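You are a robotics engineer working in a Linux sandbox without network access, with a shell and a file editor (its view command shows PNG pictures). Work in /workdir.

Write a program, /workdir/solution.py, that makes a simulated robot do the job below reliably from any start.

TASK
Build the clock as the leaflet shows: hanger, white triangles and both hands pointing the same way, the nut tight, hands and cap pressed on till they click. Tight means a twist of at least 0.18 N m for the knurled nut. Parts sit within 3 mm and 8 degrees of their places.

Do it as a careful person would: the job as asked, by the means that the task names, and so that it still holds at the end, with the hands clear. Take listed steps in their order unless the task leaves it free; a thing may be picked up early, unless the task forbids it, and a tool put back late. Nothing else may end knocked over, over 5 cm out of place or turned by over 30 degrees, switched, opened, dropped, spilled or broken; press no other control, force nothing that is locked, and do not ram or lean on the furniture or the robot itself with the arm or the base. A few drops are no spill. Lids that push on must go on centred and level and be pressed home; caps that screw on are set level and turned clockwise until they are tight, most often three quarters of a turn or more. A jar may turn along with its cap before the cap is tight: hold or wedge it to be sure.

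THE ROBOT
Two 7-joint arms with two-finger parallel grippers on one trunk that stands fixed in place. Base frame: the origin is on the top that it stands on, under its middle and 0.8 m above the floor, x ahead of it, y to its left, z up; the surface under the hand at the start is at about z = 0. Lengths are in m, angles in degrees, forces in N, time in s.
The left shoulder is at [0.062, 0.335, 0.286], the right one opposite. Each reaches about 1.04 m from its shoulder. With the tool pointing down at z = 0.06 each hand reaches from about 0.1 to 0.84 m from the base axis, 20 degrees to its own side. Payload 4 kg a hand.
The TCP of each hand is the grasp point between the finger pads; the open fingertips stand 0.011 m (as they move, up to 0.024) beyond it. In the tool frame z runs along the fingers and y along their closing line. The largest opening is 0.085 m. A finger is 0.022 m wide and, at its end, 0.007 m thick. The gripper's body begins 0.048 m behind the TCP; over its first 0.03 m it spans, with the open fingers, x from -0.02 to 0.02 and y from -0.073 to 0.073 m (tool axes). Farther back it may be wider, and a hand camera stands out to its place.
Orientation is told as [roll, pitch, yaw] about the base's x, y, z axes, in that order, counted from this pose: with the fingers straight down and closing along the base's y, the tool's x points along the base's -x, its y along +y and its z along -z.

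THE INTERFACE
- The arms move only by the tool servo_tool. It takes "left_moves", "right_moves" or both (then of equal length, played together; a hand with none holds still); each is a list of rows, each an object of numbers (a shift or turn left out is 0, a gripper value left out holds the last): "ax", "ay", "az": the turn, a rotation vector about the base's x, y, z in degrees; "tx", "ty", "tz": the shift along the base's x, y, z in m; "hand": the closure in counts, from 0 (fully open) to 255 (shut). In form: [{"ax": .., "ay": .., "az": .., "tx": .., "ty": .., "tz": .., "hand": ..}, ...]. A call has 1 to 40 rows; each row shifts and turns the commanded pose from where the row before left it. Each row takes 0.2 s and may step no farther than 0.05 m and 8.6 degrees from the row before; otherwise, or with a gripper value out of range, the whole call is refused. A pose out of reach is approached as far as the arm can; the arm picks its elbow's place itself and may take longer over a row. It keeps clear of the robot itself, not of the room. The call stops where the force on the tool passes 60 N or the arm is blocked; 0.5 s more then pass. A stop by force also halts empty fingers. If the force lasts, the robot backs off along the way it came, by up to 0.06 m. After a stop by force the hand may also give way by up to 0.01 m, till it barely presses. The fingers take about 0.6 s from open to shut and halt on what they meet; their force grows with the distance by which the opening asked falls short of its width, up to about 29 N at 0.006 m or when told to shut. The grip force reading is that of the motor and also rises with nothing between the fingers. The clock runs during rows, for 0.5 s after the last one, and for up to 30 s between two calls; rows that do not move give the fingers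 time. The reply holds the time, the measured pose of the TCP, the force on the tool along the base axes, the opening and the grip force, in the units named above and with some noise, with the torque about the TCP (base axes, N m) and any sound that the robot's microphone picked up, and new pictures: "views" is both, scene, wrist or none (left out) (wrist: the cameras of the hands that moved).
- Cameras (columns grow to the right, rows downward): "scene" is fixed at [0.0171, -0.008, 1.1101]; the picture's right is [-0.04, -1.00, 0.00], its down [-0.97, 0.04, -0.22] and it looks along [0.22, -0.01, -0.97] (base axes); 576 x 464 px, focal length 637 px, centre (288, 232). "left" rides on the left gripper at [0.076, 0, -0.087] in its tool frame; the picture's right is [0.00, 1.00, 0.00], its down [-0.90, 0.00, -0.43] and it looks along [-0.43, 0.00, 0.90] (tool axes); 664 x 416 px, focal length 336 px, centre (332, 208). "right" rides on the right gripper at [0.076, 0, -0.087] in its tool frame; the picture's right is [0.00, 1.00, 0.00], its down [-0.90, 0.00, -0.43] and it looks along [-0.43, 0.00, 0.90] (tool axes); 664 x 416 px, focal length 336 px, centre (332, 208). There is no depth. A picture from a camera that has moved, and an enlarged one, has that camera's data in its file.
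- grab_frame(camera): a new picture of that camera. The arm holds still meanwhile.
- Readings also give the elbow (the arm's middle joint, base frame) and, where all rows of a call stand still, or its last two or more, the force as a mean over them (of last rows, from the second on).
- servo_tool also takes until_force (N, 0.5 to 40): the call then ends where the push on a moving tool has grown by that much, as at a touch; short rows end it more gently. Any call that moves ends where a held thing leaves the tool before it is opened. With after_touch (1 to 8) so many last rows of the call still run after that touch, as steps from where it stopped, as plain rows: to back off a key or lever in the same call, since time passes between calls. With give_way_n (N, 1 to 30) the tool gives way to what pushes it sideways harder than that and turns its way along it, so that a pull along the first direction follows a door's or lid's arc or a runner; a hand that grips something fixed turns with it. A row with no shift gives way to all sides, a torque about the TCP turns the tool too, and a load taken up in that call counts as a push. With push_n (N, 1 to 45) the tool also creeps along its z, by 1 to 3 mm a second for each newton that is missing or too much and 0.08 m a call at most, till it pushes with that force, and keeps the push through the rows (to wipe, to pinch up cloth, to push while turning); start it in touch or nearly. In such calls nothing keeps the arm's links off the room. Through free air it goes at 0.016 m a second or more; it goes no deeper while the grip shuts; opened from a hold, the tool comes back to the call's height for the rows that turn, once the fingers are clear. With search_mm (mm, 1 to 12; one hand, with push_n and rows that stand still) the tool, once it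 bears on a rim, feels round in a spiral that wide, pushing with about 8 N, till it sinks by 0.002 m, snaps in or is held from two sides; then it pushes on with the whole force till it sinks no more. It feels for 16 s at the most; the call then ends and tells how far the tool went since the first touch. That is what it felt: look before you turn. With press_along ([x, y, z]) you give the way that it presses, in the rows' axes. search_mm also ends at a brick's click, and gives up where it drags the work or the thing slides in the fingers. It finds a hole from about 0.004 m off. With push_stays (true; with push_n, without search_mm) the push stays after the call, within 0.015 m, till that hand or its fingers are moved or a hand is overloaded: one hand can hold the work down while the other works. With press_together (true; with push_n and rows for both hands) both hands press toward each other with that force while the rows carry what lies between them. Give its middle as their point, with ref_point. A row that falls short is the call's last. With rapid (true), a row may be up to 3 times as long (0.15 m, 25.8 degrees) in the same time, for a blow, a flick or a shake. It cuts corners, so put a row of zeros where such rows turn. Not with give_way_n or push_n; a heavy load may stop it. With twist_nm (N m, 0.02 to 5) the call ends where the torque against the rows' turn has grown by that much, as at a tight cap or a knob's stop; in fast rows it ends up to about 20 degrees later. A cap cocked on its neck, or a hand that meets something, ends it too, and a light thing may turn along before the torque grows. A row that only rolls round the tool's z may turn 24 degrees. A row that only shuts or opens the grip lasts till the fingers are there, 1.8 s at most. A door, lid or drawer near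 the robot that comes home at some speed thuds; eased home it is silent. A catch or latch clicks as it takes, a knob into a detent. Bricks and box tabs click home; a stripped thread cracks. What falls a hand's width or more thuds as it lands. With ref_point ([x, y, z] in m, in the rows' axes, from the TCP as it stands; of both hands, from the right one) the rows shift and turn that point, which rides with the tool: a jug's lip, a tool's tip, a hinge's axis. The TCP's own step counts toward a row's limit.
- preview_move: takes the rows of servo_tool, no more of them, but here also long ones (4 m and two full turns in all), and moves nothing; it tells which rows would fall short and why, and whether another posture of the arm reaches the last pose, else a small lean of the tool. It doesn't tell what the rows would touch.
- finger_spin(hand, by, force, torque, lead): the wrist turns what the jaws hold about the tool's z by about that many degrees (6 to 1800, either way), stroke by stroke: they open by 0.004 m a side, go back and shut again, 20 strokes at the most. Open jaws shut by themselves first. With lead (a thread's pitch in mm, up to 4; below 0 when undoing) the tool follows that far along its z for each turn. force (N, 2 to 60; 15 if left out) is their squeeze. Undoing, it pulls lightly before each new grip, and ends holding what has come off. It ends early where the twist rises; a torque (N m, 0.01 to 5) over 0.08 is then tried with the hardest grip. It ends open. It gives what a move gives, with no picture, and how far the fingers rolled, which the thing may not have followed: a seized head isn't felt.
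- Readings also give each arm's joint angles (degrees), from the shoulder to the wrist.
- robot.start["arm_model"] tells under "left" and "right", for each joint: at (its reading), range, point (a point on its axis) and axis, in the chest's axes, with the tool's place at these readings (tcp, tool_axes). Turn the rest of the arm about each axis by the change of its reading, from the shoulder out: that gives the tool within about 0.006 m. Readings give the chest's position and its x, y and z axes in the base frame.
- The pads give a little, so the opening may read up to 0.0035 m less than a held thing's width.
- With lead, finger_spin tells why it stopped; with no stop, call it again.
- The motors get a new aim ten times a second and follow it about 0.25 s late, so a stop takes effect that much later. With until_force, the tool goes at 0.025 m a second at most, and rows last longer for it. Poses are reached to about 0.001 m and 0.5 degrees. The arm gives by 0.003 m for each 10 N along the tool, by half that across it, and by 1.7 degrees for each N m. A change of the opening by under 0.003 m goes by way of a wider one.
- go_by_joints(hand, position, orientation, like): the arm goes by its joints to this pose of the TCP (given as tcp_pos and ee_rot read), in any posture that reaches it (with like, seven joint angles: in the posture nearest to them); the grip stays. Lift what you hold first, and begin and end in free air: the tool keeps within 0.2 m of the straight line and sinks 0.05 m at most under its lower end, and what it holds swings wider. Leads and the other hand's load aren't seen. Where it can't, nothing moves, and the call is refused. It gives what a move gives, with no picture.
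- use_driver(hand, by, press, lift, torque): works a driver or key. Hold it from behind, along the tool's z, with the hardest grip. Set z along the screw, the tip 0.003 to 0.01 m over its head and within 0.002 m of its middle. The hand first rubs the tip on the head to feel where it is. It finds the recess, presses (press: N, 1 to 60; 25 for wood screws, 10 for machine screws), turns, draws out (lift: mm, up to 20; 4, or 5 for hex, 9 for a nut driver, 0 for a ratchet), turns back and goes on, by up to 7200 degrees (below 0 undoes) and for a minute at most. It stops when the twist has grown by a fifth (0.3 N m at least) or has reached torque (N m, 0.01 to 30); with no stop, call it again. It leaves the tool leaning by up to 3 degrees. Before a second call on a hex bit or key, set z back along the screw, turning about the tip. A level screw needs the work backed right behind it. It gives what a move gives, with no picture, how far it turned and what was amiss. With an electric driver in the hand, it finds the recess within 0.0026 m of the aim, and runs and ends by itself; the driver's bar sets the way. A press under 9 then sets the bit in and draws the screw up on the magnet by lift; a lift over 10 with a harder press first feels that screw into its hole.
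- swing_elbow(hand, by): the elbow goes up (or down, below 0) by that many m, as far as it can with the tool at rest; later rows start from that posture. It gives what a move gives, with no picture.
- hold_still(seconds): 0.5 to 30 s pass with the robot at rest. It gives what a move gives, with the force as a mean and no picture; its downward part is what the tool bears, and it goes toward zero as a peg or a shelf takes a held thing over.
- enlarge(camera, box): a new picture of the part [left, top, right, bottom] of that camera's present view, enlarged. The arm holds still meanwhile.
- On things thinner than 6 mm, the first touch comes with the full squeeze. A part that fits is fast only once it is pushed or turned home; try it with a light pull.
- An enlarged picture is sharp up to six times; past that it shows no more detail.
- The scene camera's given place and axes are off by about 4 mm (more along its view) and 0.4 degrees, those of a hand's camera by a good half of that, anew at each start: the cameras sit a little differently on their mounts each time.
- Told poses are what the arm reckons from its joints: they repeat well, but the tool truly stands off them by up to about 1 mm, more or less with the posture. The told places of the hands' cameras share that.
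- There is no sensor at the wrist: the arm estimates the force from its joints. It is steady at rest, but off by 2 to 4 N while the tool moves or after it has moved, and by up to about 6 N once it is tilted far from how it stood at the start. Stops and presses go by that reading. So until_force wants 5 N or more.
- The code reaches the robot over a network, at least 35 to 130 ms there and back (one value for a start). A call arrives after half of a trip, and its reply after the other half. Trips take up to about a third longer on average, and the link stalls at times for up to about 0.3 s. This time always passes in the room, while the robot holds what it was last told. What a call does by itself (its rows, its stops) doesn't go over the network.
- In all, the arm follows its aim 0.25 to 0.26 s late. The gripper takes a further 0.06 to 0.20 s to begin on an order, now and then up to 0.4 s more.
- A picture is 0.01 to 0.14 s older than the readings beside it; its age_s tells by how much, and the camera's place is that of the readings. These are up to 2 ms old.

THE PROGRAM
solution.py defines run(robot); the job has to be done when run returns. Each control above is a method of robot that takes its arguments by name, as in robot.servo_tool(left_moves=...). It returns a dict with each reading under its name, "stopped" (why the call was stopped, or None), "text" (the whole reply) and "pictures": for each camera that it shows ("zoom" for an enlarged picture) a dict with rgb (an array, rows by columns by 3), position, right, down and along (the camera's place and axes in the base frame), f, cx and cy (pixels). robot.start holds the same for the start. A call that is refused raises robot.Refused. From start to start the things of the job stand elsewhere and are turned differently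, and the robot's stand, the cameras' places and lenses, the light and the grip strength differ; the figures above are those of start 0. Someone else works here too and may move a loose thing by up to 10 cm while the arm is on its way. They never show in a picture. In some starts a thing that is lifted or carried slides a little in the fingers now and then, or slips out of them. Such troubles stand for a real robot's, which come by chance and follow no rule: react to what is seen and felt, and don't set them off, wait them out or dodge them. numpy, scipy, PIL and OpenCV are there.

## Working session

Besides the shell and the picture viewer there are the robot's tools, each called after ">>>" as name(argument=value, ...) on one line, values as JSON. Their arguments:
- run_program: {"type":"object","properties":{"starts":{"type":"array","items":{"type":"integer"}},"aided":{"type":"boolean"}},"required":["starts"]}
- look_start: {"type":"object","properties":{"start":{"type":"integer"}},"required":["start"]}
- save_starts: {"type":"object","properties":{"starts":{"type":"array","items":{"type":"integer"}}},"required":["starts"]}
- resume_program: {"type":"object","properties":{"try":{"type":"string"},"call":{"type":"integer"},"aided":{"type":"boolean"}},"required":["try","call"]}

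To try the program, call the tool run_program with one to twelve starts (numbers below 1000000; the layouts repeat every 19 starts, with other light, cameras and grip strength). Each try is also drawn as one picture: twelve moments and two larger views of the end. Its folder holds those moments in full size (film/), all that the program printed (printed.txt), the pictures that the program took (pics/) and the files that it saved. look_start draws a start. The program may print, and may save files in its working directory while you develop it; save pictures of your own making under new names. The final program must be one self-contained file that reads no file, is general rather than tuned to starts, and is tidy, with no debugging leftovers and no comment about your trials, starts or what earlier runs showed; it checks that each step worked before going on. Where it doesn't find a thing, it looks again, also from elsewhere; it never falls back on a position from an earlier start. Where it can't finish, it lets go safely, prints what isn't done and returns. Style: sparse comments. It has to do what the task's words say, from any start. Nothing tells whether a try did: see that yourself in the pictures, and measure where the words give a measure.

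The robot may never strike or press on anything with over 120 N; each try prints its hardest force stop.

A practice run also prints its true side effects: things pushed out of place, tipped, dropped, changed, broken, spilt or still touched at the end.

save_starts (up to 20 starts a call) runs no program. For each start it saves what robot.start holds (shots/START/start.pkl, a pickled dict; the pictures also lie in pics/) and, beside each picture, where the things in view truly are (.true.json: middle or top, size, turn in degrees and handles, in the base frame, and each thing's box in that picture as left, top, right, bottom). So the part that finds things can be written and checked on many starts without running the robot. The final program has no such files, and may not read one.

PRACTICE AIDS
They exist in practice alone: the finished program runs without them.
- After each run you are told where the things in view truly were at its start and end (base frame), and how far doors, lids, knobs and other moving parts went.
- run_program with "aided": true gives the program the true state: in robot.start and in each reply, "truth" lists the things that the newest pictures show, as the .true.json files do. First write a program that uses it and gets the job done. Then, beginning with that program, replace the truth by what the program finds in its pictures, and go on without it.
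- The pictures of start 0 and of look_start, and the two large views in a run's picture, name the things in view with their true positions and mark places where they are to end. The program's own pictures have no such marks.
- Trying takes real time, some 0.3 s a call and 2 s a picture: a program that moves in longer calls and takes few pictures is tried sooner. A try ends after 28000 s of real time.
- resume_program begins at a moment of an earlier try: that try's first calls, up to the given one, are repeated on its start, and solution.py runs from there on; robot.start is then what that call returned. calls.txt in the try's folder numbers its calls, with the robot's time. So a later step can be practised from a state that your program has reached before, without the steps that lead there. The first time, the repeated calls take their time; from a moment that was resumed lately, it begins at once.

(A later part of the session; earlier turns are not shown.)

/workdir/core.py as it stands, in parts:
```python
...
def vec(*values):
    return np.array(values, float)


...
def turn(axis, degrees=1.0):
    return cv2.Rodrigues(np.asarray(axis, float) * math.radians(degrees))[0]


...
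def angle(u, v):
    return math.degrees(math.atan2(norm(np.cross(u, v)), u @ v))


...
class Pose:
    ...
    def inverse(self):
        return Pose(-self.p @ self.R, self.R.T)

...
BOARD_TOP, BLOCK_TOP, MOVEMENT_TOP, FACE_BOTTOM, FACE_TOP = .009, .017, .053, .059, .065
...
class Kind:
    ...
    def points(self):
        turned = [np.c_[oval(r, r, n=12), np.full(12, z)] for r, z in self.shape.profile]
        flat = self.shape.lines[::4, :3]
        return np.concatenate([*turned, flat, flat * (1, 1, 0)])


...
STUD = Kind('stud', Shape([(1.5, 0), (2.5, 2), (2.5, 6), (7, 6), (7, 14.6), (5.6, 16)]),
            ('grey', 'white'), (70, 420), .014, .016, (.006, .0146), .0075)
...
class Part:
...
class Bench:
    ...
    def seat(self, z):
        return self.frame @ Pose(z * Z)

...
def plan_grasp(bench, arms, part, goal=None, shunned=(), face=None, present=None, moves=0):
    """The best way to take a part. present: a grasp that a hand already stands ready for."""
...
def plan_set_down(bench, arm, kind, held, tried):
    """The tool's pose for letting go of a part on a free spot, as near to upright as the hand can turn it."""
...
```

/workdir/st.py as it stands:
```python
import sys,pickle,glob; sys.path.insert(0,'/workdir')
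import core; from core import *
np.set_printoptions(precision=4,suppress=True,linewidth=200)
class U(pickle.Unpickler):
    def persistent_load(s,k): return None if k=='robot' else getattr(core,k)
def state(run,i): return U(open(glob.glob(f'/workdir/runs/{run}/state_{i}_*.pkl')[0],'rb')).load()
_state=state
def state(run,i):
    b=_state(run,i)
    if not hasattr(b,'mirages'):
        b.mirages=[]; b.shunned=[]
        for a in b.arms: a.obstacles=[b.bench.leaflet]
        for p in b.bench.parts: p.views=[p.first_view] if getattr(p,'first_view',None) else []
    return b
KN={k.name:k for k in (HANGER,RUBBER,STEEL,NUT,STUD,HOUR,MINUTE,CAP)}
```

```bash
cd /workdir && cat src/a_base.py src/c_arm.py
```

```text
"""Builds the poured-paint clock of the leaflet with two arms and their hand cameras."""
import copy
import math
import re
from collections import namedtuple
from contextlib import suppress
from dataclasses import dataclass, field
from functools import cache, cached_property
from itertools import product

import cv2
import numpy as np
from scipy import ndimage
from scipy.optimize import least_squares
from scipy.spatial.transform import Rotation

X, Y, Z = np.eye(3)
DOWN = np.diag([-1.0, 1.0, -1.0])


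class Failed(Exception):
    """A step could not be done."""


# ---------------------------------------------------------------- geometry

def vec(*values):
    return np.array(values, float)


def norm(v):
    return float(np.linalg.norm(v))


def unit(v):
    return v / max(norm(v), 1e-12)


def wrap(degrees):
    return (degrees + 180) % 360 - 180


def turn(axis, degrees=1.0):
    return cv2.Rodrigues(np.asarray(axis, float) * math.radians(degrees))[0]


def turn_between(R0, R1):
    return Rotation.from_matrix(R1 @ R0.T).as_rotvec(degrees=True)


def heading(v):
    return math.degrees(math.atan2(v[1], v[0]))


def angle(u, v):
    return math.degrees(math.atan2(norm(np.cross(u, v)), u @ v))


def align(u, v):
    """The shortest turn that takes direction u to direction v."""
    axis = np.cross(u, v)
    return turn(unit(axis) if norm(axis) > 1e-9 else X, angle(u, v))


def tool(yaw, lean=0.0):
    """Fingers down. A positive lean tips the tool about its closing line so that its camera rises."""
    return turn(Z, yaw) @ turn(Y, lean) @ DOWN


def angles_of(R):
    return Rotation.from_matrix(R @ DOWN).as_euler('xyz', degrees=True).tolist()


def at_height(p, z):
    return vec(p[0], p[1], z)


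def tip_length(gap):
    """How far the fingertips stand beyond the TCP."""
    return float(np.interp(gap, [0, .015, .022, .035, .045, .065, .085],
                           [.0235, .0239, .0237, .0227, .0213, .0172, .0105]))


def counts(gap):
    return round(float(np.interp(gap, [0, .0045, .0154, .0221, .032, .0451, .0653, .0851],
                                 [255, 240, 210, 190, 160, 120, 60, 0])))


# ---------------------------------------------------------------- the arms

class Link:
    """The line to the robot; keeps the newest readings."""

    def __init__(self, robot):
        self.robot = robot
        self.readings = dict(robot.start)
        self.sounds = []

    def call(self, name, **arguments):
        reply = getattr(self.robot, name)(**arguments)
        if name != 'preview_move':
            self.readings.update(reply)
            self.sounds += re.findall(r'heard: ([^;\n]*)', reply['text'])
            if reply['stopped']: print('   stop', name, reply['stopped'][:110])  #dbg
        return reply

    def move_together(self, targets, step=.04, **options):
        """Straight lines for one or both arms; targets maps each arm to its place and orientation."""
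        shifts = {arm: np.r_[p - arm.aim, turn_between(arm.aim_R, R)] for arm, (p, R) in targets.items()}
        for arm in targets:
            arm.parked = False
        n = max(max(math.ceil(norm(s[:3]) / step), math.ceil(norm(s[3:]) / 8), 1) for s in shifts.values())
        for first in range(0, n, 39):
            count = min(39, n - first)
            still = [{}] if first + count == n and not options else []
            reply = self.call('servo_tool', **options, **{
                arm.name + '_moves': [row(s / n)] * count + still for arm, s in shifts.items()})
            if reply['stopped'] or 'out of reach' in reply['text']:
                if not reply['stopped']: print('   OOR', re.findall(r'.{0,70}out of reach.{0,200}', reply['text']), [a.q for a in targets])  #dbg
                for arm, s in shifts.items():
                    way = unit(s[:3])
                    on_line = "row's line" in (reply['stopped'] or '')
                    arm.aim = arm.aim + way * (way @ (arm.p - arm.aim)) if on_line else arm.p
                    arm.aim_R = arm.aim_R if on_line and norm(s[3:]) < .1 else arm.R
                return False, reply
        for arm, (p, R) in targets.items():
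            arm.aim, arm.aim_R = np.array(p, float), R
        return True, reply


def row(shift):
    return dict(zip(('tx', 'ty', 'tz', 'ax', 'ay', 'az'), map(float, shift)))


class Arm:
    def __init__(self, link, name):
        self.link, self.name = link, name
        self.side = 1 if name == 'left' else -1
        model = link.readings['arm_model'][name]
        chest = np.array(link.readings['chest position'])
        self.at, self.range = np.array(model['at']), np.array(model['range'])
        self.points = np.array(model['point']) + chest
        self.axes = np.array([unit(np.array(a)) for a in model['axis']])
        self.tcp, self.tool_axes = np.array(model['tcp']) + chest, np.array(model['tool_axes']).T
        _, self.upright, joints, axes = self.forward(np.zeros(7))
        self.signs = np.sign([a[1 if i % 2 else 2] for i, a in enumerate(axes)])
        self.shoulder = at_height(joints[0], joints[1][2])
        self.lengths = np.diff([*joints[1::2, 2], self.forward(np.zeros(7))[0][2]])
        self.mount, self.ground = np.zeros(6), None
        self.load, self.holding, self.least_gap = np.zeros((0, 3)), None, 0
        self.parked, self.obstacles = False, []
        self.sync()
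        self.lens = View(link.readings['pictures'][name], self.mount)
        self.brackets = [self.pose.inverse() @ self.lens.told]

    p = property(lambda self: np.array(self.reading('tcp_pos')))
    q = property(lambda self: np.array(self.reading('joint angles')))
    gap = property(lambda self: self.reading('finger_gap'))
    force = property(lambda self: np.array(self.reading('ft_force')))
    R = property(lambda self: Rotation.from_euler('xyz', self.reading('ee_rot'), degrees=True).as_matrix() @ DOWN)
    pose = property(lambda self: Pose(self.p, self.R))

    @property
    def bracket(self):
        """The camera's told pose in the tool's axes. The first sample is taken before the arm has come to rest."""
        samples = self.brackets[1:] or self.brackets
        return Pose(np.mean([b.p for b in samples], 0), Rotation.from_matrix([b.R for b in samples]).mean().as_matrix())

    def reading(self, key):
        return self.link.readings[f'{self.name}_{key}']

    def sync(self):
        self.aim, self.aim_R = self.p, self.R

    def trim(self):
        """In free air: takes the aim to be near where the tool is, so that the next move makes up for the error."""
        self.aim = self.aim + .7 * (self.p - self.aim)

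    def forward(self, q):
        R, t, joints, axes = np.eye(3), np.zeros(3), [], []
        for point, axis, change in zip(self.points, self.axes, q - self.at):
            joints.append(R @ point + t)
            axes.append(R @ axis)
            step = turn(axis, change)
            R, t = R @ step, t + R @ (point - step @ point)
        return R @ self.tcp + t, R @ self.tool_axes, np.array(joints), np.array(axes)

    def postures(self, p, R, swivels=(0, 20, -20, 45, -45)):
        """Joint angles that reach a pose, as (strain, angles), the easiest first."""
        upper, fore, hand = self.lengths
        wrist = p - hand * R[:, 2] - self.shoulder
        n, far = unit(wrist), norm(wrist)
        if not .2 < far < .71:
            return []
        along = (upper ** 2 - fore ** 2 + far ** 2) / (2 * far)
        found = []
        for swivel in swivels:
            elbow = n * along + turn(n, swivel) @ unit(Z - n * n[2]) * math.sqrt(upper ** 2 - along ** 2)
            s = 1 if elbow[:2] @ wrist[:2] >= 0 else -1
            a = [heading(s * elbow), s * angle(Z, elbow)]
            F = turn(Z, a[0]) @ turn(Y, a[1])
            forearm = F.T @ (wrist - elbow)
            a += [heading(forearm), angle(Z, forearm)]
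            M = (F @ turn(Z, a[2]) @ turn(Y, a[3])).T @ R @ self.upright.T
            s = 1 if M[0, 2] >= -.3 * abs(M[1, 2]) else -1
            a += [heading(s * M[:, 2]), s * angle(Z, M[:, 2]), heading(s * M[2] * [-1, 1, 1])]
            q = self.signs * a
            room = np.minimum(q - self.range[:, 0], self.range[:, 1] - q)
            limbs = self.shoulder + np.r_[np.linspace(elbow, wrist, 7), wrist + np.outer((.06, .12), R[:, 2])]
            if room.min() > 3 and distance(self.obstacles, limbs).min() > .055:
                strain = abs(swivel) / 40 + np.sum(np.maximum(0, 20 - room)) / 20 + max(0, 18 - abs(q[5])) / 12
                found.append((strain, q))
        return sorted(found, key=lambda f: f[0])

    def line(self, p, R=None, step=.04, **options):
        R = self.aim_R if R is None else R
        return self.link.move_together({self: (p, R)}, step, **options)[0]

    def shift(self, by, **options):
        return self.line(self.aim + by, **options)

    def follow(self, poses):
        """Runs through the poses without stopping."""
        rows, p, R = [], self.aim, self.aim_R
        for pose in poses:
            shift = np.r_[pose.p - p, turn_between(R, pose.R)]
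            n = max(math.ceil(norm(shift[:3]) / .04), math.ceil(norm(shift[3:]) / 8), 1)
            rows += [row(shift / n)] * n
            p, R = pose.p, pose.R
        self.parked = False
        for first in range(0, len(rows), 40):
            reply = self.link.call('servo_tool', **{self.name + '_moves': rows[first:first + 40]})
            if reply['stopped'] or 'out of reach' in reply['text']:
                print('   follow', re.findall(r'.{60}out of reach.{100}', reply['text']))  #dbg
                self.sync()
                return False
        self.aim, self.aim_R = p, R
        return True

    def can_follow(self, poses):
        poses = [Pose(self.aim, self.aim_R)] + poses[::-math.ceil(len(poses) / 40)][::-1]
        rows = [row(np.r_[b.p - a.p, turn_between(a.R, b.R)]) for a, b in zip(poses, poses[1:])]
        try:
            text = self.link.call('preview_move', **{self.name + '_moves': rows})['text']
        except self.link.robot.Refused:
            print('   preview refused', sys.exc_info()[1])  #dbg
            return False
        if 'fall short' in text: print('   short', len(rows), text[:260])  #dbg
        return 'fall short' not in text

    def can_go(self, p):
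        return self.can_follow([Pose(p, self.aim_R)])

    def swing(self, p, R, q):
        try:
            reply = self.link.call('go_by_joints', hand=self.name, position=list(map(float, p)),
                                   orientation=angles_of(R), like=list(map(float, q)))
        except self.link.robot.Refused:
            print('   refused', sys.exc_info()[1])  #dbg
            return False
        self.parked = False
        if reply['stopped'] or norm(self.p - p) > .004:
            self.sync()
            return False
        self.aim, self.aim_R = np.array(p, float), R
        return True

    def set_gap(self, gap):
        self.link.call('servo_tool', **{self.name + '_moves': [{'hand': counts(gap)}]})

    def touch_down(self, by, force=6, expected=math.inf, step=.002):
        """Moves on until something is met; True if it was. The force estimate wanders,
        so a touch short of the expected way counts only when it is felt twice at one place."""
        start, end, reached = self.aim, self.aim + by, -1
        for _ in range(4):
            if self.line(end, step=step, until_force=force):
                return False
            before, reached = reached, (self.p - start) @ unit(by)
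            if reached > min(expected, norm(by) - .001) or reached < before + .0007:
                break
        return True

    def stir_down(self, depth, radius, force=6):
        """Sinks slowly while circling, so that a part resting on a rim finds its way in; False if it was held up."""
        turns = max(2, round(depth / .001))
        t = np.linspace(0, 1, min(6 * turns, 39) + 1)
        r = radius * np.minimum(1, np.minimum(t, 1 - t) * turns * 2)
        path = np.c_[r * np.cos(2 * np.pi * turns * t), r * np.sin(2 * np.pi * turns * t), -depth * t]
        rows = [row(shift) for shift in np.diff(path, axis=0)]
        stopped = self.link.call('servo_tool', until_force=force, **{self.name + '_moves': rows})['stopped']
        self.aim = self.p if stopped else self.aim - depth * Z
        return not stopped

    def look(self, at=None, span=.06):
        """A picture from the hand's camera; given a place, enlarged to show about span metres round it."""
        if at is None:
            picture = self.link.call('grab_frame', camera=self.name)['pictures'][self.name]
        else:
            wide = self.lens
            wide.told = self.pose @ self.bracket
            wide.set_mount(self.mount)
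            size = vec(*wide.hidden.shape[::-1])
            half = size / 2 / np.clip(size[1] / (span * wide.scale(at)), 1, 6)
            middle = np.clip(wide.project(at), half, size - half)
            box = [float(v) for v in (*(middle - half), *(middle + half))]
            picture = self.link.call('enlarge', camera=self.name, box=box)['pictures']['zoom']
        view = View(picture, self.mount, self.ground)
        settled = view.told @ self.bracket.inverse()
        self.link.readings[self.name + '_tcp_pos'] = settled.p
        self.link.readings[self.name + '_ee_rot'] = angles_of(settled.R)
        return view


def creep(targets, way=-Z, steps=(.006, .003, 0)):
    """Brings each arm to its pose in short steps along a way, taking out the error as it goes; False if held up."""
    for back in steps:
        aims = {arm: (pose.p - way * back, pose.R) for arm, pose in targets.items()}
        if not next(iter(targets)).link.move_together(aims)[0] or any((arm.aim - arm.p) @ way > .0022 for arm in targets):
            print('   creep held', back, [(arm.aim - arm.p) * 1e3 for arm in targets], [arm.force for arm in targets])  #dbg
            return False
        for arm in targets:
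            arm.trim()
    return True


def taper(x0, x1, inner, outer0, outer1, near, far, step):
    """Points on a box that widens in y from near to far, which count back from the fingertips."""
    ticks = [np.linspace(0, 1, math.ceil(size / step) + 1) for size in (x1 - x0, outer1 - inner, far - near)]
    grid = np.stack(np.meshgrid(*ticks), -1).reshape(-1, 3)
    u, v, w = grid[(grid % 1 == 0).any(1)].T
    return np.c_[x0 + u * (x1 - x0), inner + v * (outer0 + w * (outer1 - outer0) - inner), -near - w * (far - near)]


@cache
def finger_links(gap):
    g = gap / 2
    links = [taper(-.011, .011, g, g + .007, g + .007, 0, .019, .006),
             taper(-.0135, .0135, g, g + .007, g + .02, .019, .038, .009),
             taper(-.0135, .0135, g, g + .02, g + .032, .038, .048, .012),
             taper(-.0135, .0135, g, g + .032, g + .036, .048, .064, .012),
             taper(-.0195, .0195, g + .002, g + .011, g + .014, .0405, .064, .008)]
    return [link * (1, side, 1) + tip_length(gap) * Z for link in links for side in (1, -1)]


@cache
def gripper(gap):
    """Points on the hand, its camera and its wrist in the tool's axes, and the room that each should have."""
    body = [taper(x0, x1, -y, y, y, near, far, far / 7) + tip_length(gap) * Z for x0, x1, y, near, far in (
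        (-.0195, .0195, .066, .066, .1), (-.0375, .0375, .05, .1, .15), (.035, .095, .03, .095, .135),
        (-.042, .042, .042, .15, .33))]
    points = np.concatenate(finger_links(gap) + body)
    return points, np.interp(tip_length(gap) - points[:, 2], (0, .05, .2), (.0007, .002, .012))
```

```bash
cd /workdir && cat > t_sd.py <<'E'
from st import *
import time
b=state('035_start133',8); bench=b.bench
bench.parts=[p for p in bench.parts if p.placed]
for tilt in (90,47,180):
    R=turn(Z,40)@turn(Y,tilt); c=bench.frame(vec(-.09,-.13,0))
    p=c-R@STUD.middle; p[2]=BOARD_TOP-(STUD.points@R[2]).min(); part=Part(STUD,Pose(p,R))
    t=time.time(); g=plan_grasp(bench,b.arms,part,bench.seat(.07)); 
    held=g.pose.inverse()@part.pose
    g.arm.link.readings[g.arm.name+'_finger_gap']=g.width
    s=plan_set_down(bench,g.arm,STUD,held,[])
    print(tilt,g.direct,g.cost,angle(-g.pose.axis,Z),s and ((s@held).tilt,s.p),time.time()-t)
E
python t_sd.py; cat devtail.py build.sh
```

```text
90 False 6.572488031622505 14.999999999999996 (47.00000000000001, array([0.209 , 0.0927, 0.0358])) 7.1733078956604
47 False 5.377001222929954 17.000000000000007 (3.4715621738498467e-15, array([0.2474, 0.0337, 0.0364])) 3.303940773010254
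180 False 11.658458106755141 60.00000000000001 (90.0, array([0.2886, 0.1562, 0.0357])) 5.512840986251831

# ======================================================== development harness
import os, pickle, time, sys, traceback, builtins
np.set_printoptions(precision=4, suppress=True, linewidth=200)
_n = [0]
def DEBUG(tag, view, shape, fit):
    im = np.ascontiguousarray(view.rgb).copy(); im[view.hidden > 0] //= 2
    _, px, w, _ = view.trace(shape, fit.pose)
    for p, ww in zip(px, w):
        cv2.line(im, tuple(np.clip((p - ww * 1.5) * 16, -1e6, 1e6).astype(int)), tuple(np.clip((p + ww * 1.5) * 16, -1e6, 1e6).astype(int)), (0, 255, 0), 1, cv2.LINE_AA, 4)
    cv2.putText(im, f'{tag} {fit.support:.2f}', (3, 24), 0, .8, (0, 255, 255), 2)
    _n[0] += 1; os.makedirs('dbg', exist_ok=True)
    cv2.imwrite(f'dbg/{_n[0]:03d}_{tag}.jpg', im[..., ::-1])
    pickle.dump(dict(told=(view.told.p, view.told.R), camera=(view.camera.p, view.camera.R), f=view.f, centre=view.centre, ground=view.ground, pose=(fit.pose.p, fit.pose.R), rgb=cv2.imencode('.png', view.rgb)[1], hidden=cv2.imencode('.png', view.hidden)[1]), open(f'dbg/{_n[0]:03d}_{tag}.pkl', 'wb'))
class _P(pickle.Pickler):
    def persistent_id(self, o):
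        if o is _P.robot: return 'robot'
        if isinstance(o, (Kind, Shape)):
            for k, v in globals().items():
                if v is o: return k
        if isinstance(o, type) and globals().get(o.__name__) is o and o.__name__ in 'Builder Link Arm View Pose Bench Clutter Part Shape Solid Grasp Fit'.split(): return o.__name__
class _U(pickle.Unpickler):
    def persistent_load(self, k): return _P.robot if k == 'robot' else globals()[k]
_call = Link.call
class TooLong(BaseException): pass
def _limited(self, name, **a):
    if self.readings['clock'] > _P.limit: _P.limit = 1e9; raise TooLong
    return _call(self, name, **a)
Link.call = _limited
def run(robot):
    _P.limit = max(1900, robot.start['clock'] + 700)
    _P.robot = robot; t0 = time.time(); log = open('log.txt', 'w', buffering=1); say = builtins.print
    globals()['print'] = lambda *a: say(*a, file=log)
    first = 0
    if 'arm_model' in robot.start and robot.start['clock'] < 1: b = Builder(robot)
    else:
        import glob
        f = [f for f in glob.glob('/workdir/runs/*/state_*.pkl') if f.endswith(f"_{robot.start['clock']}.pkl") and f.split('/')[3].split('_')[1] == os.getcwd().split('_')[-1]]
        f = sorted(f)[-1]; b = _U(open(f, 'rb')).load(); first = int(f.split('state_')[1].split('_')[0]); say('resumed', f)
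    steps = b.steps(); out = []
    for i, (name, step) in list(enumerate(steps))[first:LAST]:
        try: step()
        except (Exception, TooLong) as e:
            print(traceback.format_exc()); say('FAILED', name, repr(e)); break
        b.link.call('hold_still', seconds=.5)
        print('DONE', name, b.link.readings['clock'], round(time.time() - t0), 'cpu', round(time.process_time()))
        _P(open(f"state_{i + 1}_{b.link.readings['clock']}.pkl", 'wb')).dump(b)
    else: say('all done', b.link.readings['clock'], round(time.time() - t0))
    b.stand_clear()
#!/bin/bash
# build.sh dev [LAST] | final     (dev appends hook.py)
cd /workdir; cat src/*.py > core.py; echo "def DEBUG(*a): pass" >> core.py
if [ "$1" = final ]; then cat src/*.py | grep -v '#dbg$' > solution.py
else (cat src/*.py devtail.py; echo "LAST = ${2:-99}"; cat hook.py) > solution.py; fi
python -c "import ast;ast.parse(open('solution.py').read())"; wc -l solution.py
```

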